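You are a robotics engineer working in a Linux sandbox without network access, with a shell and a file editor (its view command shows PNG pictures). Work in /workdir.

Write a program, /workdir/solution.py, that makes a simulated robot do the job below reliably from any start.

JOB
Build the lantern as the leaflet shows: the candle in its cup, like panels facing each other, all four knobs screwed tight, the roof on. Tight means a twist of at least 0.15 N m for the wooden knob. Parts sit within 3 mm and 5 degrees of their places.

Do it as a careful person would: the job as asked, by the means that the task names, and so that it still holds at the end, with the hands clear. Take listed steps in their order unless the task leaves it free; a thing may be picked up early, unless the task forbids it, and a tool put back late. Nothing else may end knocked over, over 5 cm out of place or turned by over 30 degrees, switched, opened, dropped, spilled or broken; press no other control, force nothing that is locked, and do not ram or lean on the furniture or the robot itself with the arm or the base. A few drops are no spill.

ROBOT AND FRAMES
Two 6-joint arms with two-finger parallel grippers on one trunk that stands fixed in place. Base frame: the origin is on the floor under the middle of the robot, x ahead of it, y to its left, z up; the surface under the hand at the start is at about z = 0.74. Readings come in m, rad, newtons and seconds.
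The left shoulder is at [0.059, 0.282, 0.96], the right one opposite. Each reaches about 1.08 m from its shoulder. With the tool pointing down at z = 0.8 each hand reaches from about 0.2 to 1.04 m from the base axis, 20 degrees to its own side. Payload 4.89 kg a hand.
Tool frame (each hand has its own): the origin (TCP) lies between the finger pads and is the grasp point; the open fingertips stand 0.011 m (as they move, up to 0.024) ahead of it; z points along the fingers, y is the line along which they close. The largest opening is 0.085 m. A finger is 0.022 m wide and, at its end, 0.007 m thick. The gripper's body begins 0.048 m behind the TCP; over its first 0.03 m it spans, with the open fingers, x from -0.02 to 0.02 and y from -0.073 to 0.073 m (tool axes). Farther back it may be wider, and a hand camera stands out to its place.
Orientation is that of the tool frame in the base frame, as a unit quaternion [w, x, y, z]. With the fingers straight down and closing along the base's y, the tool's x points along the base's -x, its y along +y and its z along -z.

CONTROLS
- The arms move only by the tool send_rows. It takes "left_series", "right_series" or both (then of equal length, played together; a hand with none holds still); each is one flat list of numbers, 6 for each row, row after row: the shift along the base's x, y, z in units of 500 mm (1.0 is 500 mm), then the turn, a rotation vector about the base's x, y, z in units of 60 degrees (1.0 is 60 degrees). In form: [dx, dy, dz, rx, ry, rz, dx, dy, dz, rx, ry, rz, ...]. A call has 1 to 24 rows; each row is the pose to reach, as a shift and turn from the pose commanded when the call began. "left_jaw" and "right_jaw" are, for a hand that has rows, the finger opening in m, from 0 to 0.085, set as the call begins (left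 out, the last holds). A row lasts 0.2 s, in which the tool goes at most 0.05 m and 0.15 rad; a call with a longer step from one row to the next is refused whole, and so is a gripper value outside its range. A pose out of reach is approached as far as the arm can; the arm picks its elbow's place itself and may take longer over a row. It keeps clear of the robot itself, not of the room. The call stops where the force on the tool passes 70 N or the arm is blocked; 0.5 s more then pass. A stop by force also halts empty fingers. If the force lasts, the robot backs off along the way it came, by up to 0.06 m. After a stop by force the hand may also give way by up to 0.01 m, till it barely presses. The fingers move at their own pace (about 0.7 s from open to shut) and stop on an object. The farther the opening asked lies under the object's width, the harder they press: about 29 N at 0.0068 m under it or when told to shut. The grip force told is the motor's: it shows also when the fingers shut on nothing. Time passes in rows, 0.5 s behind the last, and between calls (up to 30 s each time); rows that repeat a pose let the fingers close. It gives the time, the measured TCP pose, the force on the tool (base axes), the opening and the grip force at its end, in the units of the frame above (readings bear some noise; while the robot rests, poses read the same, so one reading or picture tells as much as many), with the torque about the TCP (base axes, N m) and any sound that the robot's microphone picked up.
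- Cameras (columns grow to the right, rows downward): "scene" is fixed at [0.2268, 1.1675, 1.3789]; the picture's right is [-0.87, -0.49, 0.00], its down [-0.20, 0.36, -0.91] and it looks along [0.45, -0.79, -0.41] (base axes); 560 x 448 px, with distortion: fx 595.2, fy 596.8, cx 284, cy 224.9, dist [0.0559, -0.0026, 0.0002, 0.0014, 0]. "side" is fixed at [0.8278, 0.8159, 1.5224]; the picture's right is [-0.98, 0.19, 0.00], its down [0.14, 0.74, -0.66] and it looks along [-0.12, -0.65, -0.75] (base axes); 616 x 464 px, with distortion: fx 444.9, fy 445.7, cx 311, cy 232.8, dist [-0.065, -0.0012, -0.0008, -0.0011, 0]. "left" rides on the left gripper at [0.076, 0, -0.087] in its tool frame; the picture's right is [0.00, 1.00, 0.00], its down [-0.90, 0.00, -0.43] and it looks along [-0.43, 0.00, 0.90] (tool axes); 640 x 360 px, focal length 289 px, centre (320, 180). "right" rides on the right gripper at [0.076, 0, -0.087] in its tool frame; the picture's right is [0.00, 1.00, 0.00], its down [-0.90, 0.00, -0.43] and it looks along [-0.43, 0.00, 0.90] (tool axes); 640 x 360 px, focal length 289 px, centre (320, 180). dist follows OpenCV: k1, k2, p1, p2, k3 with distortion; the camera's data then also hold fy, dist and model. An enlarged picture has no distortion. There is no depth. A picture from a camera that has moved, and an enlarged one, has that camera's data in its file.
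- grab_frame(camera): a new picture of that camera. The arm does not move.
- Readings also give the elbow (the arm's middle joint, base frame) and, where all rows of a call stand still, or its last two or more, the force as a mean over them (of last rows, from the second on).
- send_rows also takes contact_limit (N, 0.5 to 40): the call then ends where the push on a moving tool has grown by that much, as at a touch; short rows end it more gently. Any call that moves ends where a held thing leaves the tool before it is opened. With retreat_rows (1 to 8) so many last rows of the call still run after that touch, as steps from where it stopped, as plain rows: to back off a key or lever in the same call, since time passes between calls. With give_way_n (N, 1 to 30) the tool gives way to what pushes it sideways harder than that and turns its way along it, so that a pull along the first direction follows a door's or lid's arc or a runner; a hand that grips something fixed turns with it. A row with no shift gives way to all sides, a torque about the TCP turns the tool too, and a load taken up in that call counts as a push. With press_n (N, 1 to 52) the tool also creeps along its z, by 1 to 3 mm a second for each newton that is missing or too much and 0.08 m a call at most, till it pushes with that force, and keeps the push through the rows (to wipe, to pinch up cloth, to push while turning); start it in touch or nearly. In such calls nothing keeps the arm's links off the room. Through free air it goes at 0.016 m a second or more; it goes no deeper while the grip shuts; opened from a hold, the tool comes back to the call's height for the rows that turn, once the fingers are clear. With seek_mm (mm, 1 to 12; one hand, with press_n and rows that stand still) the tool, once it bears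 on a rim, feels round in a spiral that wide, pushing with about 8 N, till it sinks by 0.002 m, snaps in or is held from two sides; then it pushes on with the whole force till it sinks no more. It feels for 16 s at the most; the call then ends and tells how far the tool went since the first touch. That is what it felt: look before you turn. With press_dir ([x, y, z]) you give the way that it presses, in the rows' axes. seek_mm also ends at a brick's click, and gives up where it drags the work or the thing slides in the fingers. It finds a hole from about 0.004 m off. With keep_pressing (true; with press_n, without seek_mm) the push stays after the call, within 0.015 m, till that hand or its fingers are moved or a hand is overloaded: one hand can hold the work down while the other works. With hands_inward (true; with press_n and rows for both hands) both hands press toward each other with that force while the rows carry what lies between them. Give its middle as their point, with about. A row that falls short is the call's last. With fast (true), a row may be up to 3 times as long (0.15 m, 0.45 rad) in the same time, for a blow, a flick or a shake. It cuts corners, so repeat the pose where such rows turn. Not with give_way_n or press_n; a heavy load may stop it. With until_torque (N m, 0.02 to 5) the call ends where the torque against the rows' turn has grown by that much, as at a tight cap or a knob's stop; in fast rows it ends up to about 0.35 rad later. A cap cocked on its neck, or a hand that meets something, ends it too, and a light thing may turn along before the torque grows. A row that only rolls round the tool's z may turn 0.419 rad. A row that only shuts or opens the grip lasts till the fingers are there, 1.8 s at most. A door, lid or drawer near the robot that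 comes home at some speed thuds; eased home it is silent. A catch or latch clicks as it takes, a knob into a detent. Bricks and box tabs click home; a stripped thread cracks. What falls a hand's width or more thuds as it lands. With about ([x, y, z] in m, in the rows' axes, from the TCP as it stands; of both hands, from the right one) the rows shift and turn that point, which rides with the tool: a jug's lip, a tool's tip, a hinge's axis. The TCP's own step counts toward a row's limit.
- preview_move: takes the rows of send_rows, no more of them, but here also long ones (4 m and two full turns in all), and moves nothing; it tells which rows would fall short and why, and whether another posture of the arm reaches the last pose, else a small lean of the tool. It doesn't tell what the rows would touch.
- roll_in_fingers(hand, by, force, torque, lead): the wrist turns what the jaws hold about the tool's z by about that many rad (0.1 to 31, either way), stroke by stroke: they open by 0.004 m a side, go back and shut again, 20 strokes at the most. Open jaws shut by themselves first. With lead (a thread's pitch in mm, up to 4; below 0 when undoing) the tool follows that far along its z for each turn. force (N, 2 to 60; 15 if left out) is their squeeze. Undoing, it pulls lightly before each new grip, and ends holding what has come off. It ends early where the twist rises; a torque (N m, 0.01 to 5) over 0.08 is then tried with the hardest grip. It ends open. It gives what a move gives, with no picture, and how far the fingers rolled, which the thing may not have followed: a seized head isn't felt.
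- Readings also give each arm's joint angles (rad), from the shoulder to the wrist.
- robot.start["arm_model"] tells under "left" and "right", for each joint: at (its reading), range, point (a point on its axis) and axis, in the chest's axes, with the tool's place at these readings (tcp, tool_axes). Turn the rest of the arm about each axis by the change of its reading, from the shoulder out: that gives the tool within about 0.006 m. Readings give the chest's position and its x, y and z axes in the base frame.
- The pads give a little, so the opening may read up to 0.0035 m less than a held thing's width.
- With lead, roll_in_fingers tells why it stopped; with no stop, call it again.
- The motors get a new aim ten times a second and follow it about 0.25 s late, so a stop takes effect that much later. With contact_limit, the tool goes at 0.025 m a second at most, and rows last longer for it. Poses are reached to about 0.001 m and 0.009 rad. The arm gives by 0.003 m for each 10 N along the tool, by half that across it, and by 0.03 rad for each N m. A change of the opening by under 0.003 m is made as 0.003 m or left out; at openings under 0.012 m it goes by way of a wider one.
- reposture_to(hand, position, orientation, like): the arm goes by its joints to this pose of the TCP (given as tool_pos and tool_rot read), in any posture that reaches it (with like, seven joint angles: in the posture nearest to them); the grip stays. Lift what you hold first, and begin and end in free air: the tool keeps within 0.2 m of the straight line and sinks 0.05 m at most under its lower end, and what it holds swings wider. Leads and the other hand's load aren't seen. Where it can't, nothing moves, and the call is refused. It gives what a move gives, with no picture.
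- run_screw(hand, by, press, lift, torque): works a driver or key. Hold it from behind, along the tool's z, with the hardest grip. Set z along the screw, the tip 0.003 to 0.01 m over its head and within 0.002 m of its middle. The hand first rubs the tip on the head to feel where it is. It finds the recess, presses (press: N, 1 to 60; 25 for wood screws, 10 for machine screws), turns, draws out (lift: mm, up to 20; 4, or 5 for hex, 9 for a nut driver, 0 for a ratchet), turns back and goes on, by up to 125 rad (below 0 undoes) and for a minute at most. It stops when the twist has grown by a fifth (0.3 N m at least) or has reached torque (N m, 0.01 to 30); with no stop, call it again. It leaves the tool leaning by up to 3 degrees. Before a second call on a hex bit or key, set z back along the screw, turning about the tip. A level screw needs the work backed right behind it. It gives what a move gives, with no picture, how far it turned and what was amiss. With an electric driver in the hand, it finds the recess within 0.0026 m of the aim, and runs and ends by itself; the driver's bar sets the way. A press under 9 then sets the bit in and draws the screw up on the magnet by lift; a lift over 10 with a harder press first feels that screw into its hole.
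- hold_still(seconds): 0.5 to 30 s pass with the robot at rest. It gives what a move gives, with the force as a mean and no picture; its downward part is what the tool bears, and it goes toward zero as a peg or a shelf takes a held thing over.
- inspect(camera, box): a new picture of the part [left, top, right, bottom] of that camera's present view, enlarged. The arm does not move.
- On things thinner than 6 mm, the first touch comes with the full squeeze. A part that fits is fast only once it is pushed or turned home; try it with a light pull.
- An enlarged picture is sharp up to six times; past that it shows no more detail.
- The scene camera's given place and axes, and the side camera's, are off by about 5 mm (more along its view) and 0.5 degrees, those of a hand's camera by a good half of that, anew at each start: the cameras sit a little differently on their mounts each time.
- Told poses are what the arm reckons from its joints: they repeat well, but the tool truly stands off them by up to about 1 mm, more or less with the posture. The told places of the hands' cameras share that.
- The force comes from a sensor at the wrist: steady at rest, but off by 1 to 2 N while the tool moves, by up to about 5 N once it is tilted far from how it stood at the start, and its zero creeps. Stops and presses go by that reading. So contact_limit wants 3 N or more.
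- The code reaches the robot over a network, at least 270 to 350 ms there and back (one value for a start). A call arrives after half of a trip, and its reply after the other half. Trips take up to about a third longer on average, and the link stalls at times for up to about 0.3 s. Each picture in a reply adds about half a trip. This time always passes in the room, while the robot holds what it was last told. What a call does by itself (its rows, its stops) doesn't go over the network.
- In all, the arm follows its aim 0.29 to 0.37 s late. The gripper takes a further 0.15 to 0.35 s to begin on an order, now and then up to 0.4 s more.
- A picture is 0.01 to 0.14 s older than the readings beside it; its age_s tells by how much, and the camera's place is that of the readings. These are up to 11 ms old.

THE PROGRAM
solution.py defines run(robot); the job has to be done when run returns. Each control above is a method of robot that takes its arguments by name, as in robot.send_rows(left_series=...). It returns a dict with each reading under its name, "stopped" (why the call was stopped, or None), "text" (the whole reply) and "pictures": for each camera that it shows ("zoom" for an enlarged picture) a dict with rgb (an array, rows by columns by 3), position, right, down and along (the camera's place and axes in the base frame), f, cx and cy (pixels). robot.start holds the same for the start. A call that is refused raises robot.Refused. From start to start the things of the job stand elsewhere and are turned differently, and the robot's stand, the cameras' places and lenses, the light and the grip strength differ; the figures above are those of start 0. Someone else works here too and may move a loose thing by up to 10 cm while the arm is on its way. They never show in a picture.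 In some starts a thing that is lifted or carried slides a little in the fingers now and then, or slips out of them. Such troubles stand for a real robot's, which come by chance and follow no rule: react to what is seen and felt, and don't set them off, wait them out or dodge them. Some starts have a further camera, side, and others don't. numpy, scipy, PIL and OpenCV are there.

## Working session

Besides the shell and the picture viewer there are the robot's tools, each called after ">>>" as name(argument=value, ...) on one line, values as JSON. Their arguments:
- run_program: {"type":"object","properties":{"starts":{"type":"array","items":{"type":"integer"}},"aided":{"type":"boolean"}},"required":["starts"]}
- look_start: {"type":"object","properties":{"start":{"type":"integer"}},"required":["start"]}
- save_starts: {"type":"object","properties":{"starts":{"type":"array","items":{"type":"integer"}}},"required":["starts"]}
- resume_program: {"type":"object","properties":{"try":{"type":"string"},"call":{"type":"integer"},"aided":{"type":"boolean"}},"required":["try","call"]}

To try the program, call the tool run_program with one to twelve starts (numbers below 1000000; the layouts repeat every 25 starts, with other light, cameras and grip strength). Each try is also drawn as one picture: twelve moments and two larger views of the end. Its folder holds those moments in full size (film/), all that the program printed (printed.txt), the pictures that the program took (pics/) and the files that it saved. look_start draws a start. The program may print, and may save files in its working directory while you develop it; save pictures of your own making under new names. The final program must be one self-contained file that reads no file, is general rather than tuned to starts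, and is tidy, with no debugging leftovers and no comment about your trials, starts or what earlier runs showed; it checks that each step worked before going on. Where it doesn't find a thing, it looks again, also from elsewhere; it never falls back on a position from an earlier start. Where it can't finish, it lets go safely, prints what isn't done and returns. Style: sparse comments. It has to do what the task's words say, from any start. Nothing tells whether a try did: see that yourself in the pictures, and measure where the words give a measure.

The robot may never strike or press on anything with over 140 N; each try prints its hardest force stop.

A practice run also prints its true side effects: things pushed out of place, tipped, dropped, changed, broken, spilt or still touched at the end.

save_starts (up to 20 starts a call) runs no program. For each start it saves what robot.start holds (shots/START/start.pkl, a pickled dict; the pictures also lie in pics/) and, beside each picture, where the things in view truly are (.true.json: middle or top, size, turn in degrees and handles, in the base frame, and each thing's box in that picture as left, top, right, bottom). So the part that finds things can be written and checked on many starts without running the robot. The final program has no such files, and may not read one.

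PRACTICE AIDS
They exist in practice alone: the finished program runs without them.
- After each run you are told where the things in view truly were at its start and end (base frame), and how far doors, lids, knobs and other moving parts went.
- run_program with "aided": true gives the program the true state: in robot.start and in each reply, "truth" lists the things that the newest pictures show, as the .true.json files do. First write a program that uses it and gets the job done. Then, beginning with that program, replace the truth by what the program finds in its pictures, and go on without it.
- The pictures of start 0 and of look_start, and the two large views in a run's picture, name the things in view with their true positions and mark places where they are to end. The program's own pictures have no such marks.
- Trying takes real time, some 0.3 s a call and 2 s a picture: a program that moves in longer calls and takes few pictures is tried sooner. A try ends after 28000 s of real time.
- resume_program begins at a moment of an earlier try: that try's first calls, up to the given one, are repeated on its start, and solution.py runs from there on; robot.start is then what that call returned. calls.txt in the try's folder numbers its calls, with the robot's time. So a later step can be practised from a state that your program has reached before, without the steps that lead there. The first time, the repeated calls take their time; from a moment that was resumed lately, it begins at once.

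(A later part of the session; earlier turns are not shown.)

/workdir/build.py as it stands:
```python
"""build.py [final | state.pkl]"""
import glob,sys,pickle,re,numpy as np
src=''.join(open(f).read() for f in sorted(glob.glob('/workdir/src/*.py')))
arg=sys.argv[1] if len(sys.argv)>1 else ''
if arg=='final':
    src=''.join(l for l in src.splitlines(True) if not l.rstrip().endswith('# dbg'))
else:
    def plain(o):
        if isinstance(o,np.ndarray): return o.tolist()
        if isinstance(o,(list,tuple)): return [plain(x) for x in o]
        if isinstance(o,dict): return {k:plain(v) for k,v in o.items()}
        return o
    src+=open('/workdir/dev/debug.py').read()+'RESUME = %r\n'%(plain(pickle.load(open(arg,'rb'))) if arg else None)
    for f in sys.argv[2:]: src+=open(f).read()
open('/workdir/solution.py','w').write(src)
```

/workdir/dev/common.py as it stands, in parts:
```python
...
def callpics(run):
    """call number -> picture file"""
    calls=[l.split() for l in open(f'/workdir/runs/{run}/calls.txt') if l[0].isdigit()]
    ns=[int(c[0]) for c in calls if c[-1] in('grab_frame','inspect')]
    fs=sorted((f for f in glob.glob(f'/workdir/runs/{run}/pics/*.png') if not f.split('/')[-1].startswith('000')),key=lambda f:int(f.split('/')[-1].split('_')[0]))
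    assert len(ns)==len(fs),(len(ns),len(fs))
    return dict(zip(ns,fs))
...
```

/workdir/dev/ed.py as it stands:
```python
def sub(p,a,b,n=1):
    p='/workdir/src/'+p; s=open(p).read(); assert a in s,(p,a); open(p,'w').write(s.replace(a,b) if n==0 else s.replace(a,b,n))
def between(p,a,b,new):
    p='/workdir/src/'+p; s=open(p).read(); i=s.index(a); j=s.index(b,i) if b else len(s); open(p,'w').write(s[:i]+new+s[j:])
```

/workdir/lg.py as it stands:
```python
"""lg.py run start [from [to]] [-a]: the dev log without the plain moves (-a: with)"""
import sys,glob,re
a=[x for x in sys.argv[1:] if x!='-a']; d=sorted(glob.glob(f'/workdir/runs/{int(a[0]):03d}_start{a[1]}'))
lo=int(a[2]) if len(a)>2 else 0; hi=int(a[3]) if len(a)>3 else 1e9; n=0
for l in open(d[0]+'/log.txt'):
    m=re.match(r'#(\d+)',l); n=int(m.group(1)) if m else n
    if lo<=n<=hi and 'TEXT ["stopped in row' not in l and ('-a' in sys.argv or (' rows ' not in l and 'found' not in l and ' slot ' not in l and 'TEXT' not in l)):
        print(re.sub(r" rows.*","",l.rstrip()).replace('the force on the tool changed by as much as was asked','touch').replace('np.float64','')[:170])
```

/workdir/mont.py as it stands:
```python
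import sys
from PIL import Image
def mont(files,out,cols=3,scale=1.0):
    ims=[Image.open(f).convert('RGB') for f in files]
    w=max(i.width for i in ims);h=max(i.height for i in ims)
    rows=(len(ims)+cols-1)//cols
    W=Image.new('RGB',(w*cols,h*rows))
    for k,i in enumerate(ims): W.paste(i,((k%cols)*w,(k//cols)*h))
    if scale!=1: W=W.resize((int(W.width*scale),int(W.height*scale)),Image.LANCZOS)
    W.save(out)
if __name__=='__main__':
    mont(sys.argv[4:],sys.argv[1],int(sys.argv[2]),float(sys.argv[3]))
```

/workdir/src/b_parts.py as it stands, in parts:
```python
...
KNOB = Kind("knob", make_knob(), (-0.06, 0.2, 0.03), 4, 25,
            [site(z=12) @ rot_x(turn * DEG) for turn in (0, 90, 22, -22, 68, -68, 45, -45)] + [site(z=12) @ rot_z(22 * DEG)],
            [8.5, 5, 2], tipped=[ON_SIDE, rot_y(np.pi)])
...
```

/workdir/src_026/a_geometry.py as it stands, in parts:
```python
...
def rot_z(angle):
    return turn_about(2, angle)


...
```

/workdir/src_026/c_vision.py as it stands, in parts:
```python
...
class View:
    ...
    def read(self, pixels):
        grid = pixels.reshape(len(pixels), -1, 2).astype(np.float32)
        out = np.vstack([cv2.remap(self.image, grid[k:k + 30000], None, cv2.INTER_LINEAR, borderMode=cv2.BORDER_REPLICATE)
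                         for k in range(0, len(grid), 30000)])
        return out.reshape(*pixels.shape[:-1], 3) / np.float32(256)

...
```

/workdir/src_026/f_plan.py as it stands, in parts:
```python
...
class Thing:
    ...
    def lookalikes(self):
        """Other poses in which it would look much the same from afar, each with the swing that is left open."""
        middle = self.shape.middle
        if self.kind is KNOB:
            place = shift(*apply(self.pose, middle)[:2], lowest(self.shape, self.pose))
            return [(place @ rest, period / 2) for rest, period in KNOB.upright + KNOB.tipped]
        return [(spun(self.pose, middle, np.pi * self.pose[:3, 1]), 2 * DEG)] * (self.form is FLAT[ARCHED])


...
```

```bash
cd /workdir; python3 - <<'EOF'
exec(open('dev/ed.py').read())
sub('f_plan.py','''            return [(place @ rest, period / 2) for rest, period in KNOB.upright + KNOB.tipped]
''','''            return [(place @ rot_z(turn) @ rest, min(period, np.pi) / 2)
                    for rest, period in KNOB.upright + KNOB.tipped for turn in np.arange(0, period, np.pi)]
''')
EOF
python3 build.py; rm -rf src_028; cp -r src src_028
```

```text
(no output)
```

>>> run_program(starts=[66,67,68,69,70,71,72,73,74,75])

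```text
start 66: the program ran to its end; ended at 1702 s after 466 calls; force stops 0; side effects: none; picture: runs/029_start66/film.png
truly, at the start (base frame, m): lantern base middle [0.896, 0.128, 0.815], turned -149.0 degrees; candle cup middle [0.692, 0.177, 0.749], turned -15.0 degrees; flameless candle middle [0.727, -0.041, 0.778], turned -164.0 degrees; corner post middle [0.689, 0.372, 0.795], turned -113.0 degrees; corner post middle [0.719, 0.54, 0.795], turned -76.0 degrees; corner post middle [0.977, 0.309, 0.795], turned -93.0 degrees; corner post middle [0.986, 0.436, 0.795], turned -121.0 degrees; arched panel middle [0.762, 0.315, 0.799], turned -90.0 degrees; crossed panel middle [0.804, 0.315, 0.799], turned -90.0 degrees; arched panel middle [0.846, 0.315, 0.799], turned -90.0 degrees; crossed panel middle [0.888, 0.315, 0.799], turned -90.0 degrees; top frame middle [0.682, -0.327, 0.746], turned 82.0 degrees; lantern roof middle [0.877, -0.423, 0.771], turned -81.0 degrees; wooden knob middle [0.91, -0.115, 0.753], turned 149.0 degrees; wooden knob middle [0.733, 0.024, 0.753], turned -160.0 degrees; wooden knob middle [0.743, -0.203, 0.753], turned 130.0 degrees
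truly, at the end (base frame, m): lantern base middle [0.729, 0.025, 0.815], turned -138.0 degrees; candle cup middle [0.729, 0.026, 0.771], turned -48.0 degrees; flameless candle middle [0.729, 0.026, 0.804], turned -137.0 degrees; corner post middle [0.725, -0.051, 0.817], turned -138.0 degrees; corner post middle [0.652, 0.029, 0.817], turned -138.0 degrees; corner post middle [0.805, 0.021, 0.817], turned -138.0 degrees; corner post middle [0.732, 0.102, 0.817], turned -138.0 degrees; arched panel middle [0.689, -0.01, 0.819], turned -48.0 degrees; crossed panel middle [0.692, 0.065, 0.819], turned 42.0 degrees; arched panel middle [0.768, 0.062, 0.819], turned -48.0 degrees; crossed panel middle [0.766, -0.015, 0.819], turned -138.0 degrees; top frame middle [0.729, 0.026, 0.878], turned 132.0 degrees; lantern roof middle [0.729, 0.026, 0.908], turned -48.0 degrees; wooden knob middle [0.805, 0.021, 0.897], turned -84.0 degrees; wooden knob middle [0.652, 0.029, 0.897], turned -80.0 degrees; wooden knob middle [0.732, 0.102, 0.897], turned -124.0 degrees
The lantern is built.

start 67: the program ran to its end; ended at 1803 s after 514 calls; force stops 0; side effects: none; picture: runs/029_start67/film.png
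truly, at the start (base frame, m): lantern base middle [0.858, 0.046, 0.815], turned 111.0 degrees; candle cup middle [0.759, -0.127, 0.749], turned -85.0 degrees; flameless candle middle [0.763, -0.347, 0.778], turned 105.0 degrees; corner post middle [0.688, 0.272, 0.795], turned -73.0 degrees; corner post middle [0.722, 0.369, 0.795], turned -57.0 degrees; corner post middle [0.895, 0.364, 0.795], turned -80.0 degrees; corner post middle [0.955, 0.317, 0.795], turned -67.0 degrees; arched panel middle [0.762, 0.215, 0.799], turned -90.0 degrees; crossed panel middle [0.804, 0.215, 0.799], turned -90.0 degrees; arched panel middle [0.846, 0.215, 0.799], turned -90.0 degrees; crossed panel middle [0.888, 0.215, 0.799], turned -90.0 degrees; top frame middle [0.924, -0.234, 0.746], turned -79.0 degrees; lantern roof middle [1.006, -0.391, 0.771], turned 179.0 degrees; wooden knob middle [0.645, 0.123, 0.753], turned -180.0 degrees; wooden knob middle [0.653, -0.22, 0.753], turned -24.0 degrees; wooden knob middle [0.712, -0.198, 0.753], turned -44.0 degrees
truly, at the end (base frame, m): lantern base middle [0.724, 0.012, 0.815], turned 109.0 degrees; candle cup middle [0.724, 0.013, 0.771], turned -96.0 degrees; flameless candle middle [0.724, 0.013, 0.804], turned 139.0 degrees; corner post middle [0.757, 0.081, 0.817], turned -71.0 degrees; corner post middle [0.655, 0.046, 0.817], turned -71.0 degrees; corner post middle [0.69, -0.056, 0.817], turned -161.0 degrees; corner post middle [0.792, -0.021, 0.817], turned 19.0 degrees; arched panel middle [0.706, 0.063, 0.819], turned -161.0 degrees; crossed panel middle [0.673, -0.005, 0.819], turned 109.0 degrees; arched panel middle [0.741, -0.038, 0.819], turned -161.0 degrees; crossed panel middle [0.775, 0.031,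 0.819], turned -71.0 degrees; top frame middle [0.724, 0.013, 0.878], turned -71.0 degrees; lantern roof middle [0.723, 0.013, 0.908], turned -161.0 degrees; wooden knob middle [0.69, -0.056, 0.897], turned -63.0 degrees; wooden knob middle [0.792, -0.022, 0.897], turned 78.0 degrees; wooden knob middle [0.656, 0.046, 0.897], turned -15.0 degrees
Setback: the base is not where it was
Setback: the knob is not where it was
The lantern is built.

start 68: the program ran to its end; ended at 1057 s after 405 calls; force stops 0; side effects: none; picture: runs/029_start68/film.png
truly, at the start (base frame, m): lantern base middle [0.951, 0.083, 0.815], turned 110.0 degrees; candle cup middle [0.737, -0.163, 0.749], turned -174.0 degrees; flameless candle middle [0.771, -0.275, 0.778], turned 102.0 degrees; corner post middle [0.741, 0.343, 0.795], turned -111.0 degrees; corner post middle [0.747, 0.47, 0.795], turned -81.0 degrees; corner post middle [0.996, 0.358, 0.795], turned -117.0 degrees; corner post middle [0.821, 0.478, 0.795], turned -90.0 degrees; arched panel middle [0.812, 0.265, 0.799], turned -90.0 degrees; crossed panel middle [0.854, 0.265, 0.799], turned -90.0 degrees; arched panel middle [0.896, 0.265, 0.799], turned -90.0 degrees; crossed panel middle [0.938, 0.265, 0.799], turned -90.0 degrees; top frame middle [0.92, -0.158, 0.746], turned -86.0 degrees; lantern roof middle [0.962, -0.348, 0.771], turned -170.0 degrees; wooden knob middle [0.783, 0.108, 0.753], turned 167.0 degrees; wooden knob middle [0.729, -0.053, 0.753], turned -133.0 degrees; wooden knob middle [0.82, -0.477, 0.753], turned -82.0 degrees
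truly, at the end (base frame, m): lantern base middle [0.735, 0.004, 0.815], turned 154.0 degrees; candle cup middle [0.736, 0.005, 0.771], turned -170.0 degrees; flameless candle middle [0.736, 0.005, 0.804], turned 105.0 degrees; corner post middle [0.662, -0.021, 0.817], turned -116.0 degrees; corner post middle [0.71, 0.076, 0.817], turned -116.0 degrees; corner post middle [0.759, -0.069, 0.817], turned -116.0 degrees; corner post middle [0.808, 0.029, 0.817], turned -116.0 degrees; arched panel middle [0.711, -0.045, 0.819], turned -27.0 degrees; crossed panel middle [0.695, 0.205, 0.757], turned -1.0 degrees; arched panel middle [0.758, 0.053, 0.819], turned -26.0 degrees; crossed panel middle [0.938, 0.265, 0.799], turned -90.0 degrees; top frame middle [0.92, -0.158, 0.746], turned -86.0 degrees; lantern roof middle [0.962, -0.348, 0.771], turned -170.0 degrees; wooden knob middle [0.689, 0.259, 0.753], turned -162.0 degrees; wooden knob middle [0.691, -0.226, 0.753], turned 158.0 degrees; wooden knob middle [0.82, -0.477, 0.753], turned -82.0 degrees
Setback: the crossed panel slipped out of the fingers
Setback: the left hand was stopped (stopped in row 5 (left hand): the force on the tool changed by as much as was asked; the commanded pose now lies on the row's line, as far along as the tool got)
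Setback: the left hand was stopped (stopped in row 5 (left hand): the force on the tool changed by as much as was asked; the commanded pose now lies on the row's line, as far along as the tool got)
Setback: the left hand was stopped (stopped in row 5 (left hand): the force on the tool changed by as much as was asked; the commanded pose now lies on the row's line, as far along as the tool got)
Not done - crossed panel: not built in (2); top frame: not built in (1); knob: not built in (4); roof: not built in (1)

start 69: the program ran to its end; ended at 1670 s after 460 calls; force stops 0; side effects: none; picture: runs/029_start69/film.png
truly, at the start (base frame, m): lantern base middle [0.742, 0.049, 0.815], turned -112.0 degrees; candle cup middle [0.866, -0.322, 0.749], turned -26.0 degrees; flameless candle middle [0.666, -0.264, 0.778], turned 153.0 degrees; corner post middle [0.731, 0.336, 0.795], turned -83.0 degrees; corner post middle [0.776, 0.362, 0.795], turned -61.0 degrees; corner post middle [0.856, 0.31, 0.795], turned -72.0 degrees; corner post middle [0.882, 0.427, 0.795], turned -66.0 degrees; arched panel middle [0.762, 0.215, 0.799], turned -90.0 degrees; crossed panel middle [0.804, 0.215, 0.799], turned -90.0 degrees; arched panel middle [0.846, 0.215, 0.799], turned -90.0 degrees; crossed panel middle [0.888, 0.215, 0.799], turned -90.0 degrees; top frame middle [0.806, -0.165, 0.746], turned 174.0 degrees; lantern roof middle [1.079, -0.357, 0.771], turned -145.0 degrees; wooden knob middle [0.738, -0.349, 0.753], turned -111.0 degrees; wooden knob middle [0.647, -0.401, 0.753], turned 81.0 degrees; wooden knob middle [0.987, -0.257, 0.753], turned -37.0 degrees
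truly, at the end (base frame, m): lantern base middle [0.718, 0.042, 0.815], turned -98.0 degrees; candle cup middle [0.718, 0.043, 0.771], turned -19.0 degrees; flameless candle middle [0.719, 0.044, 0.804], turned -179.0 degrees; corner post middle [0.779, 0.089, 0.817], turned -98.0 degrees; corner post middle [0.672, 0.104, 0.817], turned -98.0 degrees; corner post middle [0.764, -0.018, 0.817], turned -97.0 degrees; corner post middle [0.657, -0.004, 0.817], turned -98.0 degrees; arched panel middle [0.726, 0.096, 0.819], turned 172.0 degrees; crossed panel middle [0.665, 0.051, 0.819], turned 82.0 degrees; arched panel middle [0.71, -0.011, 0.819], turned 173.0 degrees; crossed panel middle [0.771, 0.036, 0.819], turned -98.0 degrees; top frame middle [0.719, 0.043, 0.878], turned 172.0 degrees; lantern roof middle [0.719, 0.044, 0.908], turned -98.0 degrees; wooden knob middle [0.764, -0.019, 0.897], turned 6.0 degrees; wooden knob middle [0.672, 0.103, 0.897], turned -129.0 degrees; wooden knob middle [0.779, 0.088, 0.897], turned 49.0 degrees
Setback: the candle is not where it was
The lantern is built.

start 70: the program ran to its end; ended at 1629 s after 443 calls; force stops 0; side effects: none; picture: runs/029_start70/film.png
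truly, at the start (base frame, m): lantern base middle [0.719, 0.071, 0.815], turned 179.0 degrees; candle cup middle [0.965, -0.139, 0.749], turned 134.0 degrees; flameless candle middle [1.042, -0.354, 0.778], turned -49.0 degrees; corner post middle [0.688, 0.318, 0.795], turned -70.0 degrees; corner post middle [0.733, 0.452, 0.795], turned -73.0 degrees; corner post middle [0.822, 0.424, 0.795], turned -123.0 degrees; corner post middle [0.871, 0.465, 0.795], turned -85.0 degrees; arched panel middle [0.762, 0.265, 0.799], turned -90.0 degrees; crossed panel middle [0.804, 0.265, 0.799], turned -90.0 degrees; arched panel middle [0.846, 0.265, 0.799], turned -90.0 degrees; crossed panel middle [0.888, 0.265, 0.799], turned -90.0 degrees; top frame middle [0.921, 0.099, 0.746], turned -60.0 degrees; lantern roof middle [0.857, -0.128, 0.771], turned 19.0 degrees; wooden knob middle [0.891, -0.353, 0.753], turned 94.0 degrees; wooden knob middle [0.894, -0.489, 0.753], turned 91.0 degrees; wooden knob middle [0.686, -0.314, 0.753], turned 142.0 degrees
truly, at the end (base frame, m): lantern base middle [0.693, 0.046, 0.815], turned 179.0 degrees; candle cup middle [0.693, 0.046, 0.771], turned 148.0 degrees; flameless candle middle [0.692, 0.045, 0.804], turned -21.0 degrees; corner post middle [0.748, 0.099, 0.817], turned -91.0 degrees; corner post middle [0.639, 0.101, 0.817], turned -91.0 degrees; corner post middle [0.746, -0.009, 0.817], turned 179.0 degrees; corner post middle [0.638, -0.007, 0.817], turned -90.0 degrees; arched panel middle [0.693, 0.1, 0.819], turned 179.0 degrees; crossed panel middle [0.638, 0.048, 0.819], turned 89.0 degrees; arched panel middle [0.692, -0.008, 0.819], turned 179.0 degrees; crossed panel middle [0.747, 0.046, 0.819],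 turned -91.0 degrees; top frame middle [0.693, 0.046, 0.878], turned -91.0 degrees; lantern roof middle [0.692, 0.045, 0.908], turned -1.0 degrees; wooden knob middle [0.746, -0.009, 0.897], turned 147.0 degrees; wooden knob middle [0.638, -0.007, 0.897], turned -125.0 degrees; wooden knob middle [0.64, 0.101, 0.897], turned -124.0 degrees
Setback: the knob is not where it was
The lantern is built.

start 71: the program ran to its end; ended at 1673 s after 482 calls; force stops 0; side effects: none; picture: runs/029_start71/film.png
truly, at the start (base frame, m): lantern base middle [0.897, 0.071, 0.815], turned 65.0 degrees; candle cup middle [0.654, -0.134, 0.749], turned -152.0 degrees; flameless candle middle [0.665, -0.287, 0.778], turned 143.0 degrees; corner post middle [0.78, 0.358, 0.795], turned -99.0 degrees; corner post middle [0.752, 0.497, 0.795], turned -110.0 degrees; corner post middle [0.8, 0.434, 0.795], turned -116.0 degrees; corner post middle [0.969, 0.385, 0.795], turned -121.0 degrees; arched panel middle [0.762, 0.265, 0.799], turned -90.0 degrees; crossed panel middle [0.804, 0.265, 0.799], turned -90.0 degrees; arched panel middle [0.846, 0.265, 0.799], turned -90.0 degrees; crossed panel middle [0.888, 0.265, 0.799], turned -90.0 degrees; top frame middle [0.922, -0.183, 0.746], turned 86.0 degrees; lantern roof middle [0.778, -0.197, 0.771], turned 87.0 degrees; wooden knob middle [0.728, -0.309, 0.753], turned -8.0 degrees; wooden knob middle [0.8, -0.404, 0.753], turned 73.0 degrees; wooden knob middle [0.988, -0.363, 0.753], turned 30.0 degrees
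truly, at the end (base frame, m): lantern base middle [0.723, 0.005, 0.815], turned 65.0 degrees; candle cup middle [0.723, 0.005, 0.771], turned 169.0 degrees; flameless candle middle [0.723, 0.004, 0.804], turned 147.0 degrees; corner post middle [0.697, 0.077, 0.817], turned -115.0 degrees; corner post middle [0.651, -0.021, 0.817], turned -115.0 degrees; corner post middle [0.794, 0.031, 0.817], turned -115.0 degrees; corner post middle [0.749, -0.066, 0.817], turned -115.0 degrees; arched panel middle [0.7, -0.044, 0.819], turned -25.0 degrees; crossed panel middle [0.674, 0.027, 0.819], turned 65.0 degrees; arched panel middle [0.746, 0.054, 0.819], turned 155.0 degrees; crossed panel middle [0.772, -0.018, 0.819], turned -115.0 degrees; top frame middle [0.723, 0.005, 0.878], turned 65.0 degrees; lantern roof middle [0.723, 0.004, 0.908], turned 155.0 degrees; wooden knob middle [0.651, -0.021, 0.897], turned 34.0 degrees; wooden knob middle [0.749, -0.066, 0.897], turned 169.0 degrees; wooden knob middle [0.794, 0.032, 0.897], turned 123.0 degrees
Setback: the roof slipped out of the fingers
The lantern is built.

start 72: the program ran to its end; ended at 1577 s after 420 calls; force stops 0; side effects: none; picture: runs/029_start72/film.png
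truly, at the start (base frame, m): lantern base middle [0.792, -0.018, 0.815], turned -161.0 degrees; candle cup middle [1.062, -0.244, 0.749], turned -69.0 degrees; flameless candle middle [0.752, -0.221, 0.778], turned 77.0 degrees; corner post middle [0.863, 0.314, 0.795], turned -96.0 degrees; corner post middle [0.887, 0.398, 0.795], turned -130.0 degrees; corner post middle [0.938, 0.283, 0.795], turned -103.0 degrees; corner post middle [0.838, 0.397, 0.795], turned -111.0 degrees; arched panel middle [0.812, 0.165, 0.799], turned -90.0 degrees; crossed panel middle [0.854, 0.165, 0.799], turned -90.0 degrees; arched panel middle [0.896, 0.165, 0.799], turned -90.0 degrees; crossed panel middle [0.938, 0.165, 0.799], turned -90.0 degrees; top frame middle [0.882, -0.27, 0.746], turned -100.0 degrees; lantern roof middle [1.064, -0.377, 0.771], turned 55.0 degrees; wooden knob middle [0.737, -0.335, 0.753], turned 177.0 degrees; wooden knob middle [0.716, -0.283, 0.753], turned 105.0 degrees; wooden knob middle [0.687, -0.175, 0.753], turned 143.0 degrees
truly, at the end (base frame, m): lantern base middle [0.712, -0.016, 0.815], turned 179.0 degrees; candle cup middle [0.713, -0.015, 0.771], turned -53.0 degrees; flameless candle middle [0.714, -0.014, 0.804], turned 91.0 degrees; corner post middle [0.659, 0.04, 0.817], turned -91.0 degrees; corner post middle [0.656, -0.068, 0.817], turned 179.0 degrees; corner post middle [0.764, -0.07, 0.817], turned -91.0 degrees; corner post middle [0.767, 0.038, 0.817], turned -91.0 degrees; arched panel middle [0.714, 0.039, 0.819], turned 179.0 degrees; crossed panel middle [0.658, -0.013, 0.819], turned 88.0 degrees; arched panel middle [0.711, -0.069, 0.819], turned 179.0 degrees; crossed panel middle [0.766, -0.016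, 0.819], turned -92.0 degrees; top frame middle [0.712, -0.016, 0.878], turned -91.0 degrees; lantern roof middle [0.713, -0.015, 0.908], turned 89.0 degrees; wooden knob middle [0.657, -0.068, 0.897], turned -77.0 degrees; wooden knob middle [0.659, 0.04, 0.897], turned 155.0 degrees; wooden knob middle [0.765, -0.071, 0.897], turned -168.0 degrees
The lantern is built.

start 73: the program ran to its end; ended at 2175 s after 688 calls; force stops 0; side effects: none; picture: runs/029_start73/film.png
truly, at the start (base frame, m): lantern base middle [0.849, 0.013, 0.815], turned -178.0 degrees; candle cup middle [0.695, -0.046, 0.749], turned -98.0 degrees; flameless candle middle [0.77, -0.231, 0.778], turned -106.0 degrees; corner post middle [0.685, 0.209, 0.795], turned -88.0 degrees; corner post middle [0.812, 0.411, 0.795], turned -99.0 degrees; corner post middle [0.779, 0.346, 0.795], turned -78.0 degrees; corner post middle [0.913, 0.408, 0.795], turned -74.0 degrees; arched panel middle [0.762, 0.215, 0.799], turned -90.0 degrees; crossed panel middle [0.804, 0.215, 0.799], turned -90.0 degrees; arched panel middle [0.846, 0.215, 0.799], turned -90.0 degrees; crossed panel middle [0.888, 0.215, 0.799], turned -90.0 degrees; top frame middle [0.945, -0.188, 0.746], turned -114.0 degrees; lantern roof middle [1.051, -0.446, 0.771], turned 52.0 degrees; wooden knob middle [0.691, -0.466, 0.753], turned -150.0 degrees; wooden knob middle [0.689, -0.349, 0.753], turned -12.0 degrees; wooden knob middle [0.93, -0.362, 0.753], turned -71.0 degrees
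truly, at the end (base frame, m): lantern base middle [0.733, 0.017, 0.815], turned 169.0 degrees; candle cup middle [0.733, 0.018, 0.771], turned -85.0 degrees; flameless candle middle [0.732, 0.019, 0.804], turned -86.0 degrees; corner post middle [0.776, -0.046, 0.817], turned -101.0 degrees; corner post middle [0.69, 0.081, 0.817], turned -101.0 degrees; corner post middle [0.797, 0.06, 0.817], turned -101.0 degrees; corner post middle [0.669, -0.025, 0.817], turned -101.0 degrees; arched panel middle [0.743, 0.071, 0.819], turned 169.0 degrees; crossed panel middle [0.68, 0.029, 0.819], turned 79.0 degrees; arched panel middle [0.722, -0.035, 0.819], turned 169.0 degrees; crossed panel middle [0.786, 0.007, 0.819], turned -101.0 degrees; top frame middle [0.733, 0.018, 0.878], turned -101.0 degrees; lantern roof middle [0.734, 0.018, 0.908], turned 79.0 degrees; wooden knob middle [0.69, 0.081, 0.897], turned 2.0 degrees; wooden knob middle [0.669, -0.025, 0.897], turned 93.0 degrees; wooden knob middle [0.796, 0.06, 0.897], turned 45.0 degrees
Setback: the post slipped out of the fingers
Setback: no way is clear to move the post
Setback: no way is clear to move the post
The lantern is built.

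start 74: the program ran to its end; ended at 1619 s after 458 calls; force stops 0; side effects: none; picture: runs/029_start74/film.png
truly, at the start (base frame, m): lantern base middle [0.928, -0.083, 0.815], turned -103.0 degrees; candle cup middle [0.66, -0.351, 0.749], turned -83.0 degrees; flameless candle middle [0.759, -0.1, 0.778], turned 88.0 degrees; corner post middle [0.668, 0.168, 0.795], turned -76.0 degrees; corner post middle [0.782, 0.29, 0.795], turned -108.0 degrees; corner post middle [0.881, 0.263, 0.795], turned -116.0 degrees; corner post middle [0.916, 0.206, 0.795], turned -74.0 degrees; arched panel middle [0.762, 0.115, 0.799], turned -90.0 degrees; crossed panel middle [0.804, 0.115, 0.799], turned -90.0 degrees; arched panel middle [0.846, 0.115, 0.799], turned -90.0 degrees; crossed panel middle [0.888, 0.115, 0.799], turned -90.0 degrees; top frame middle [0.806, -0.338, 0.746], turned -102.0 degrees; lantern roof middle [0.754, -0.544, 0.771], turned 37.0 degrees; wooden knob middle [1.116, -0.501, 0.753], turned -174.0 degrees; wooden knob middle [0.947, -0.329, 0.753], turned 169.0 degrees; wooden knob middle [0.964, -0.255, 0.753], turned 168.0 degrees
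truly, at the end (base frame, m): lantern base middle [0.68, -0.066, 0.815], turned -139.0 degrees; candle cup middle [0.681, -0.065, 0.771], turned -117.0 degrees; flameless candle middle [0.682, -0.065, 0.804], turned 54.0 degrees; corner post middle [0.685, 0.011, 0.817], turned -49.0 degrees; corner post middle [0.604, -0.06, 0.817], turned -139.0 degrees; corner post middle [0.675, -0.142, 0.817], turned -140.0 degrees; corner post middle [0.756, -0.071, 0.817], turned -139.0 degrees; arched panel middle [0.64, -0.1, 0.819], turned -49.0 degrees; crossed panel middle [0.645, -0.024, 0.819], turned 41.0 degrees; arched panel middle [0.72, -0.03, 0.819], turned -49.0 degrees; crossed panel middle [0.716, -0.107, 0.819], turned -138.0 degrees; top frame middle [0.679, -0.066, 0.878], turned -49.0 degrees; lantern roof middle [0.68, -0.065, 0.908], turned 131.0 degrees; wooden knob middle [0.756, -0.071, 0.897], turned 151.0 degrees; wooden knob middle [0.685, 0.01, 0.897], turned -35.0 degrees; wooden knob middle [0.604, -0.061, 0.897], turned -84.0 degrees
The lantern is built.

start 75: the program ran to its end; ended at 1630 s after 460 calls; force stops 0; side effects: none; picture: runs/029_start75/film.png
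truly, at the start (base frame, m): lantern base middle [0.887, 0.13, 0.815], turned -97.0 degrees; candle cup middle [0.637, 0.151, 0.749], turned 94.0 degrees; flameless candle middle [0.747, 0.188, 0.778], turned -22.0 degrees; corner post middle [0.761, 0.482, 0.795], turned -102.0 degrees; corner post middle [0.785, 0.545, 0.795], turned -81.0 degrees; corner post middle [0.978, 0.347, 0.795], turned -100.0 degrees; corner post middle [0.858, 0.547, 0.795], turned -116.0 degrees; arched panel middle [0.762, 0.315, 0.799], turned -90.0 degrees; crossed panel middle [0.804, 0.315, 0.799], turned -90.0 degrees; arched panel middle [0.846, 0.315, 0.799], turned -90.0 degrees; crossed panel middle [0.888, 0.315, 0.799], turned -90.0 degrees; top frame middle [0.998, -0.127, 0.746], turned 180.0 degrees; lantern roof middle [0.797, -0.12, 0.771], turned 57.0 degrees; wooden knob middle [0.967, -0.256, 0.753], turned -32.0 degrees; wooden knob middle [0.888, -0.293, 0.753], turned 81.0 degrees; wooden knob middle [0.802, -0.31, 0.753], turned 140.0 degrees
truly, at the end (base frame, m): lantern base middle [0.726, 0.029, 0.815], turned -67.0 degrees; candle cup middle [0.727, 0.029, 0.771], turned 57.0 degrees; flameless candle middle [0.728, 0.029, 0.804], turned -14.0 degrees; corner post middle [0.755, 0.099, 0.817], turned -67.0 degrees; corner post middle [0.697, -0.042, 0.817], turned 112.0 degrees; corner post middle [0.797, 0.0, 0.817], turned -67.0 degrees; corner post middle [0.656, 0.058, 0.817], turned -67.0 degrees; arched panel middle [0.706, 0.079, 0.819], turned -157.0 degrees; crossed panel middle [0.677, 0.008, 0.819], turned 112.0 degrees; arched panel middle [0.748, -0.021, 0.819], turned -157.0 degrees; crossed panel middle [0.777, 0.05, 0.819], turned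 -67.0 degrees; top frame middle [0.726, 0.029, 0.878], turned -158.0 degrees; lantern roof middle [0.727, 0.029, 0.908], turned 22.0 degrees; wooden knob middle [0.756, 0.099, 0.897], turned 79.0 degrees; wooden knob middle [0.656, 0.058, 0.897], turned 171.0 degrees; wooden knob middle [0.697, -0.042, 0.897], turned -100.0 degrees
The lantern is built.
```

```bash
cd /workdir; python3 lg.py 029 68 -a | grep -B8 -A70 "SETBACK the crossed" | grep -v "^#[0-9]* [LR] .*w85" | cut -c1-200 | head -70; ls runs/029_start68/*measure.jpg | tail -4;  python3 mont.py /tmp/m.png 2 1 $(ls runs/029_start68/*measure.jpg | tail -3) $(ls runs/029_start68/film/* | tail -1)
```

```text
#267 L (854.2 263.9 854.0|90.1 t0.2) w22.1 F[-0.3, 0.3, 0.3] T[-0.04, -0.05, 0.03]
#268 L (854.3 263.9 854.1|90.1 t0.2) w6.1 F[-0.2, 0.4, 0.2] T[-0.06, -0.04, 0.03]
#268   width 0.0061
#269 L (854.1 263.8 878.9|90.1 t0.2) w5.6 F[-0.2, 0.4, -0.1] T[-0.05, -0.04, 0.0]
#270 L (847.4 206.0 1020.0|113.7 t0.1) w5.6 F[0.3, 0.5, 0.5] T[-0.07, 0.06, 0.02]
#271 L (812.7 152.0 1021.3|157.0 t0.1) w5.6 F[0.3, 0.3, 0.7] T[-0.03, 0.05, 0.03]
#272 L (754.8 116.8 1020.8|-159.9 t0.0) w6.1 F[0.1, 0.0, 0.5] T[0.02, 0.01, 0.01]
#273 TEXT ['stopped in row 10 (left hand): the held thing left the tool; the commanded pose is now the measured one']
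#273 SETBACK the crossed panel slipped out of the fingers
#310   lantern (734.2 4.4 741.5|63.7 t0.1) <-0.14 0.35 0.05|0.08 0.04 0.19> q 0.56 n 9097
#310   slot crossed panel (812.0 262.6 745.8|90.1 t0.1) 0.13 0.0
#310   slot crossed panel (856.6 262.7 745.3|88.5 t0.1) 0.15 0.0
#310   slot crossed panel (898.8 262.1 745.1|90.5 t0.1) 0.12 0.0
#310   slot crossed panel (939.5 264.4 744.7|89.5 t0.0) 0.46 0.58
#310   found crossed panel (939.5 264.4 744.7|89.5 t0.0) standing 0.44
#310   found top frame (918.8 -157.7 740.7|3.7 t0.1) standing 0.58
#310   found roof (961.8 -347.2 739.4|9.8 t0.0) standing 0.53
#310   found knob (690.7 -224.9 741.2|-0.8 t0.0) standing 0.6
#310   found knob (818.9 -476.6 739.8|29.9 t0.0) standing 0.58
#310   found knob (674.4 -125.3 741.7|11.4 t0.0) standing 0.55
#310   check crossed panel <0.25 2.06 0.36|0.12 -0.05 -0.15> q 0.28 0.23 n 182
#310   check crossed panel <0.46 2.58 16.31|0.07 -0.03 -0.30> q 0.31 0.31 n 232
#310   found crossed panel (715.2 247.6 744.7|-5.5 t90.0) toppled 0.31
#310   found crossed panel (705.3 142.8 744.0|175.8 t90.0) toppled 0.29
#310   found crossed panel (724.2 246.4 743.7|-6.3 t90.0) toppled 0.22
#310   found crossed panel (707.4 148.6 743.1|165.8 t90.0) toppled 0.11
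#310   found knob (703.4 247.9 766.2|-177.0 t0.0) toppled 0.13
#310   found knob (704.8 234.7 753.5|-4.4 t90.0) toppled 0.11
#310   found crossed panel (705.5 143.5 743.0|174.9 t74.8) perched 0.45
#310   found knob (703.1 247.2 740.7|1.9 t2.2) perched 0.43
#310 ===== crossed panel cpu 145 rss 318
#310 plan crossed panel left (672.8 211.2 774.7|-95.5 t37.3) -> (771.6 513.3 810.7|-165.0 t37.5) 1.72
#312 L (672.6 211.3 824.1|-95.5 t37.4) w32.3 F[-0.8, -0.8, -0.7] T[0.1, -0.1, 0.08]
#313   measure crossed panel (705.8 144.8 743.1|174.4 t76.2) <0.36 1.27 0.09|-1.60 -2.02 -0.50> q 0.38 n 110
#313 plan crossed panel left (748.8 206.2 775.2|-97.7 t38.8) -> (791.4 439.4 810.7|-165.0 t37.5) 1.73
#314 L (748.8 206.4 823.5|-97.8 t38.7) w32.3 F[-0.8, -0.9, -0.5] T[0.1, -0.1, 0.1]
#315   measure crossed panel (706.0 144.3 744.1|174.9 t77.3) <0.18 -0.46 0.97|-0.88 1.90 0.39> q 0.39 n 111
#316 L (749.8 206.9 778.6|-96.0 t39.8) w32.3 F[-0.3, -0.7, -0.1] T[0.0, -0.04, 0.07] STOP[stopped in row 5 (left hand): touch; the commanded pose now lies on the row's li
#316 SETBACK the left hand was stopped (stopped in row 5 (left hand): touch; the commanded pose now lies on the row's line, as far along as the tool got)
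#317 L (749.2 207.7 778.7|-96.2 t39.7) w42.4 F[-0.4, -0.7, -0.6] T[0.01, -0.04, 0.06]
#318 L (748.9 207.3 935.7|-96.1 t39.7) w42.4 F[-0.1, -0.4, -1.0] T[0.0, -0.03, 0.01]
runs/029_start68/d0313_measure.jpg
runs/029_start68/d0315_measure.jpg
runs/029_start68/d0358_measure.jpg
runs/029_start68/d0401_measure.jpg
```

View /tmp/m.png

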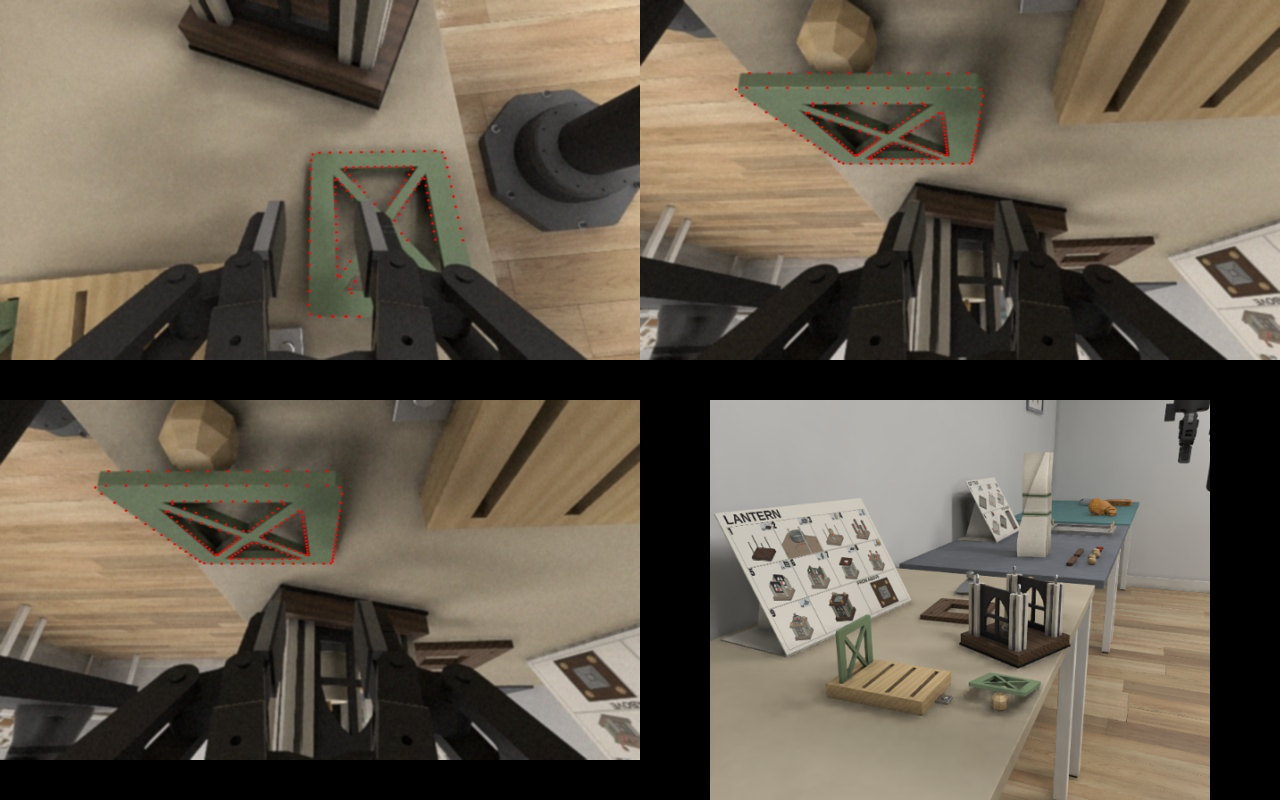

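```bash
cd /workdir; python3 lg.py 029 68 -a | grep -E "^#(35[5-9]|36[0-1]|39[89]|40[0-4]) " | grep -E "plan|measure|STOP" | cut -c1-150; cat dev/mockfall.py; for s in 67 69 70 73; do echo == $s; python3 lg.py 029 $s | grep -B4 SETBACK | cut -c1-170; done
```

```text
#355 plan crossed panel left (742.7 209.8 774.7|85.8 t37.3) -> (777.8 516.9 810.7|-135.0 t37.5) 1.72
#358   measure crossed panel (700.7 148.7 743.1|176.0 t74.9) <0.69 0.54 0.53|-0.17 0.10 0.11> q 0.48 n 178
#359 L (743.4 210.8 779.6|85.6 t37.1) w32.8 F[-0.8, -1.0, 0.8] T[0.1, -0.08, 0.07] STOP[stopped in row 5 (left hand): touch; the commanded pose now li
#398 plan crossed panel left (737.9 212.8 774.8|87.0 t37.1) -> (777.8 516.9 810.7|-135.0 t37.5) 1.71
#401   measure crossed panel (697.0 151.7 743.2|177.2 t75.0) <0.66 1.32 0.63|-0.42 0.01 0.16> q 0.48 n 178
#402 L (738.5 214.2 778.2|86.8 t37.6) w32.0 F[-0.9, -0.9, -0.3] T[0.13, -0.11, 0.11] STOP[stopped in row 5 (left hand): touch; the commanded pose now 
"""mockfall.py layouts... : at each kind's turn, try random fallen poses of it and see whether it gets built in"""
exec(open('/workdir/dev/mock.py').read().split("if __name__")[0])
Builder.measure=lambda s,v,t,*a,**k:(_D.update(w=t.form.width),0)[1]
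verbose='-v' in sys.argv
log=[]
def dbg(*a):
    if a[0]=='plan':
        log.append(a)
        if verbose: print('    ',*map(_fmt,a))
N=int(os.environ.get('N',2)); ONLY=os.environ.get('ONLY')
for s in [int(a) for a in sys.argv[1:] if a!='-v']:
    b=layout(s); KNOB.count=len(b.scene.all(KNOB)); dice=np.random.default_rng(s)
    b.position_base()
    for kind in STEPS:
        form=FLAT.get(kind,kind)
        for r,(rest,_) in enumerate(form.tipped):
            if ONLY and not kind.name.startswith(ONLY): continue
            for k in range(N):
                saved=[(t,t.pose,t.seat,t.form,t.moves,t.spread) for t in b.scene.things]; hs=[(h.pose,h.opening) for h in b.hands]
                t=b.scene.loose(kind)[0]; a=t.pose[:3,3]; c=b.scene.base.pose[:3,3]
                for _ in range(1000):
                    p=a+(c-a)*dice.random()+dice.normal(size=3)*0.06; T=shift(p[0],p[1],TABLE)@rot_z(dice.random()*6.28)@rest
                    if all(gap(form.shape,T,*o)>0 for o in b.scene.bodies(t)) and b.scene.room_at(p,[])>0.02: break
                t.pose,t.form=T,form; room=min(gap(form.shape,T,*o) for o in b.scene.bodies(t))
                n=len(b.scene.built(kind)); t0=time.time(); log.clear(); res='ok'
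                keep=b.scene.loose
                b.scene.loose=lambda *k,t=t:[t]
                try:
                    while len(b.scene.built(kind))==n: b.build_in(kind)
                except (Trouble,AssertionError) as e: res='FAIL '+str(e)
                del b.scene.loose
                print(s,kind.name,r,_fmt(T),'dir %.0f'%(np.arctan2(T[1,2],T[0,2])/DEG),'room %.0f'%(room*1000),'reach %.2f'%min(norm(T[:2,3]-h.shoulder[:2]) for h in b.hands),res,'moves',len(log),'cpu %.0f'%(time.time()-t0),flush=True)
                for t,*v in saved: t.pose,t.seat,t.form,t.moves,t.spread=v
                for h,(p,o) in zip(b.hands,hs): h.pose,h.opening,h.held=p,o,None
        while len(b.scene.built(kind))<kind.count: b.build_in(kind)
== 67
#42 base right (826.3 -23.9 874.3|-113.5 t0.1) (856.6 46.3 739.9|21.5 t0.0) (791.2 2.1 739.9|5.4 t0.0) (726.5 10.5 739.9|19.3 t0.0) []
#44   measure base (856.5 46.4 740.0|21.5 t0.1) <-0.10 0.02 0.10|0.03 0.01 -0.00> q 0.42 n 547
#46   width 0.0056
#52   measure base (790.4 -2.1 740.1|3.7 t0.1) <-0.82 -4.25 0.24|0.05 0.05 -1.78> q 0.45 n 553
#52 SETBACK the base is not where it was
--
#405   flipped 0.06 0.06
#405   flipped 0.06 0.07
#405   flipped 0.07 0.06
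#405   measure knob (707.2 -212.9 753.1|-47.1 t90.0) <-3.68 -15.65 12.49|-59.83 -84.78 -88.08> q 0.07 n 174
#405 SETBACK the knob is not where it was
== 69
#71   check cup <-0.17 0.47 1.18|0.07 -0.07 0.00> q 0.85 0.85 n 106
#71 ===== candle cpu 38 rss 296
#71 plan candle right (665.2 -263.7 793.0|-180.0 t0.0) -> (718.9 41.5 818.3|-157.8 t0.1) 0.0
#73   measure candle (660.1 -265.3 741.7|0.0 t0.0) <-5.04 -1.65 -0.03|0.00 0.00 0.00> q 0.09 n 90
#73 SETBACK the candle is not where it was
== 70
#335   flipped 0.06 0.06
#335   flipped 0.06 0.06
#335   flipped 0.06 0.06
#335   measure knob (907.6 -353.9 753.4|22.2 t90.0) <18.13 -0.60 12.41|10.02 -90.94 -31.07> q 0.06 n 147
#335 SETBACK the knob is not where it was
== 73
#113 ===== post cpu 43 rss 306
#113 plan post left (685.0 211.3 843.0|-177.4 t0.1) -> (795.5 57.9 867.6|169.2 t0.1) 0.02
#116   measure post (685.4 210.8 739.3|1.8 t0.2) <0.34 -0.67 0.36|0.10 0.00 -0.84> q 0.81 n 367
#118   width 0.024
#120 SETBACK the post slipped out of the fingers
--
#159   check post <0.92 3.52 0.09|0.36 0.37 1.06> q 0.21 0.21 n 1927
#159   check post <0.55 1.07 -0.92|-0.90 -0.51 1.71> q 0.19 0.19 n 1858
#159   check post <-2.50 1.87 -0.33|-0.54 -0.01 -0.42> q 0.20 0.18 n 1292
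#159 ===== post cpu 85 rss 306
#159 SETBACK no way is clear to move the post
--
#197   check post <-1.64 1.96 0.20|0.02 -0.43 2.56> q 0.19 0.17 n 1734
#197   check post <2.24 -3.24 -1.52|-0.21 -0.16 -1.39> q 0.18 0.18 n 1746
#197   check post <0.66 1.84 0.67|0.18 0.48 3.03> q 0.17 0.16 n 1885
#197 ===== post cpu 123 rss 306
#197 SETBACK no way is clear to move the post
```

```bash
cd /workdir; python3 lg.py 029 73 -a | grep -E "^#(119|120|159|197|235) " | grep -E "found post|plan|TEXT|=====" | awk '$NF>0.2 || /plan|TEXT|===/' | cut -c1-170; python3 lg.py 029 73 235 262 | cut -c1-170 | grep -v check; python3 - <<'EOF'
import sys
sys.argv=['x']
exec(open('/workdir/dev/common.py').read())
P=callpics('029_start73')
print([ (n,P[n]) for n in sorted(P) if 120<n<145])
EOF
python3 mont.py /tmp/m.png 2 1 runs/029_start67/d0052_measure.jpg runs/029_start67/d0044_measure.jpg $(ls runs/029_start73/d02[3-5]*measure.jpg | head -2)
```

```text
#120 TEXT ['stopped in row 4 (left hand): the held thing left the tool; the commanded pose is now the measured one']
#159   found post (912.7 411.1 740.6|15.2 t0.2) standing 0.61
#159   found post (778.5 348.5 740.4|11.3 t0.1) standing 0.55
#159   found post (811.6 413.3 740.5|-7.8 t0.1) standing 0.55
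#159   found post (639.5 194.6 752.1|26.3 t90.0) toppled 0.5
#159 ===== post cpu 85 rss 306
#197   found post (778.6 348.5 739.1|12.4 t0.0) standing 0.54
#197   found post (913.3 410.4 739.5|13.8 t0.1) standing 0.54
#197   found post (811.8 413.9 740.1|81.1 t0.2) standing 0.5
#197   found post (639.5 194.6 751.8|-5.8 t90.0) toppled 0.49
#197 ===== post cpu 123 rss 306
#235   found post (811.8 413.5 740.1|-8.4 t0.1) standing 0.63
#235   found post (912.0 411.1 740.9|15.6 t0.1) standing 0.58
#235   found post (779.0 348.9 740.0|12.4 t0.1) standing 0.54
#235   found post (716.6 115.8 751.5|60.7 t90.0) toppled 0.55
#235 ===== post cpu 171 rss 306
#235 plan post left (779.0 348.7 844.1|-167.6 t0.1) -> (796.4 60.2 864.9|169.5 t0.1) 0.02
#235   lantern (733.4 16.8 738.8|-10.5 t0.1) <1.40 -0.81 -0.12|-0.06 -0.24 -0.01> q 0.45 n 4265
#235 ===== post cpu 171 rss 306
#235 plan post left (779.0 348.7 844.1|-167.6 t0.1) -> (796.4 60.2 864.9|169.5 t0.1) 0.02
#238   measure post (778.6 347.8 740.2|11.6 t0.2) <-0.41 -1.07 0.19|0.16 0.03 -0.84> q 0.77 n 371
#240   width 0.024
#247   grip post <0.05 -0.65 -0.31|0.36 -0.05 0.01> q 0.72 0.72 n 338
#247   lantern (733.4 16.6 740.1|-10.8 t0.1) <0.06 -0.18 1.24|0.11 -0.00 -0.25> q 0.54 n 512
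#247   near <-0.33 -0.46 -0.14|0.05 0.02 0.18> q 0.55 n 157
#250   over <0.12 -0.18 130.51|-0.37 0.02 -0.20>
#251   probe [0. 0. 0.] below rim 11.5 ok
#252   over <-0.50 -1.30 8.31|-0.49 -0.08 -0.32>
#253   probe [0. 0. 0.] below rim 3.6 ok
#257   lantern (733.5 16.1 739.3|-10.3 t0.2) <0.09 -0.47 -0.74|0.13 -0.05 0.47> q 0.65 n 749
#257 ===== post cpu 173 rss 341
#257 plan post right (640.3 193.5 766.4|-45.5 t45.0) -> (675.1 -225.0 848.9|-180.0 t45.0) 2.96
#261   measure post (715.1 114.7 753.0|50.5 t90.0) <-1.49 -1.17 1.41|-0.00 0.01 -0.10> q 0.84 n 318
[(124, '/workdir/runs/029_start73/pics/153_left.png'), (126, '/workdir/runs/029_start73/pics/156_left.png'), (128, '/workdir/runs/029_start73/pics/158_left.png'), (130, '/workdir/runs/029_start73/pics/160_left.png'), (132, '/workdir/runs/029_start73/pics/162_left.png'), (134, '/workdir/runs/029_start73/pics/164_left.png'), (136, '/workdir/runs/029_start73/pics/167_left.png'), (138, '/workdir/runs/029_start73/pics/169_left.png'), (140, '/workdir/runs/029_start73/pics/171_left.png'), (143, '/workdir/runs/029_start73/pics/174_right.png')]
```

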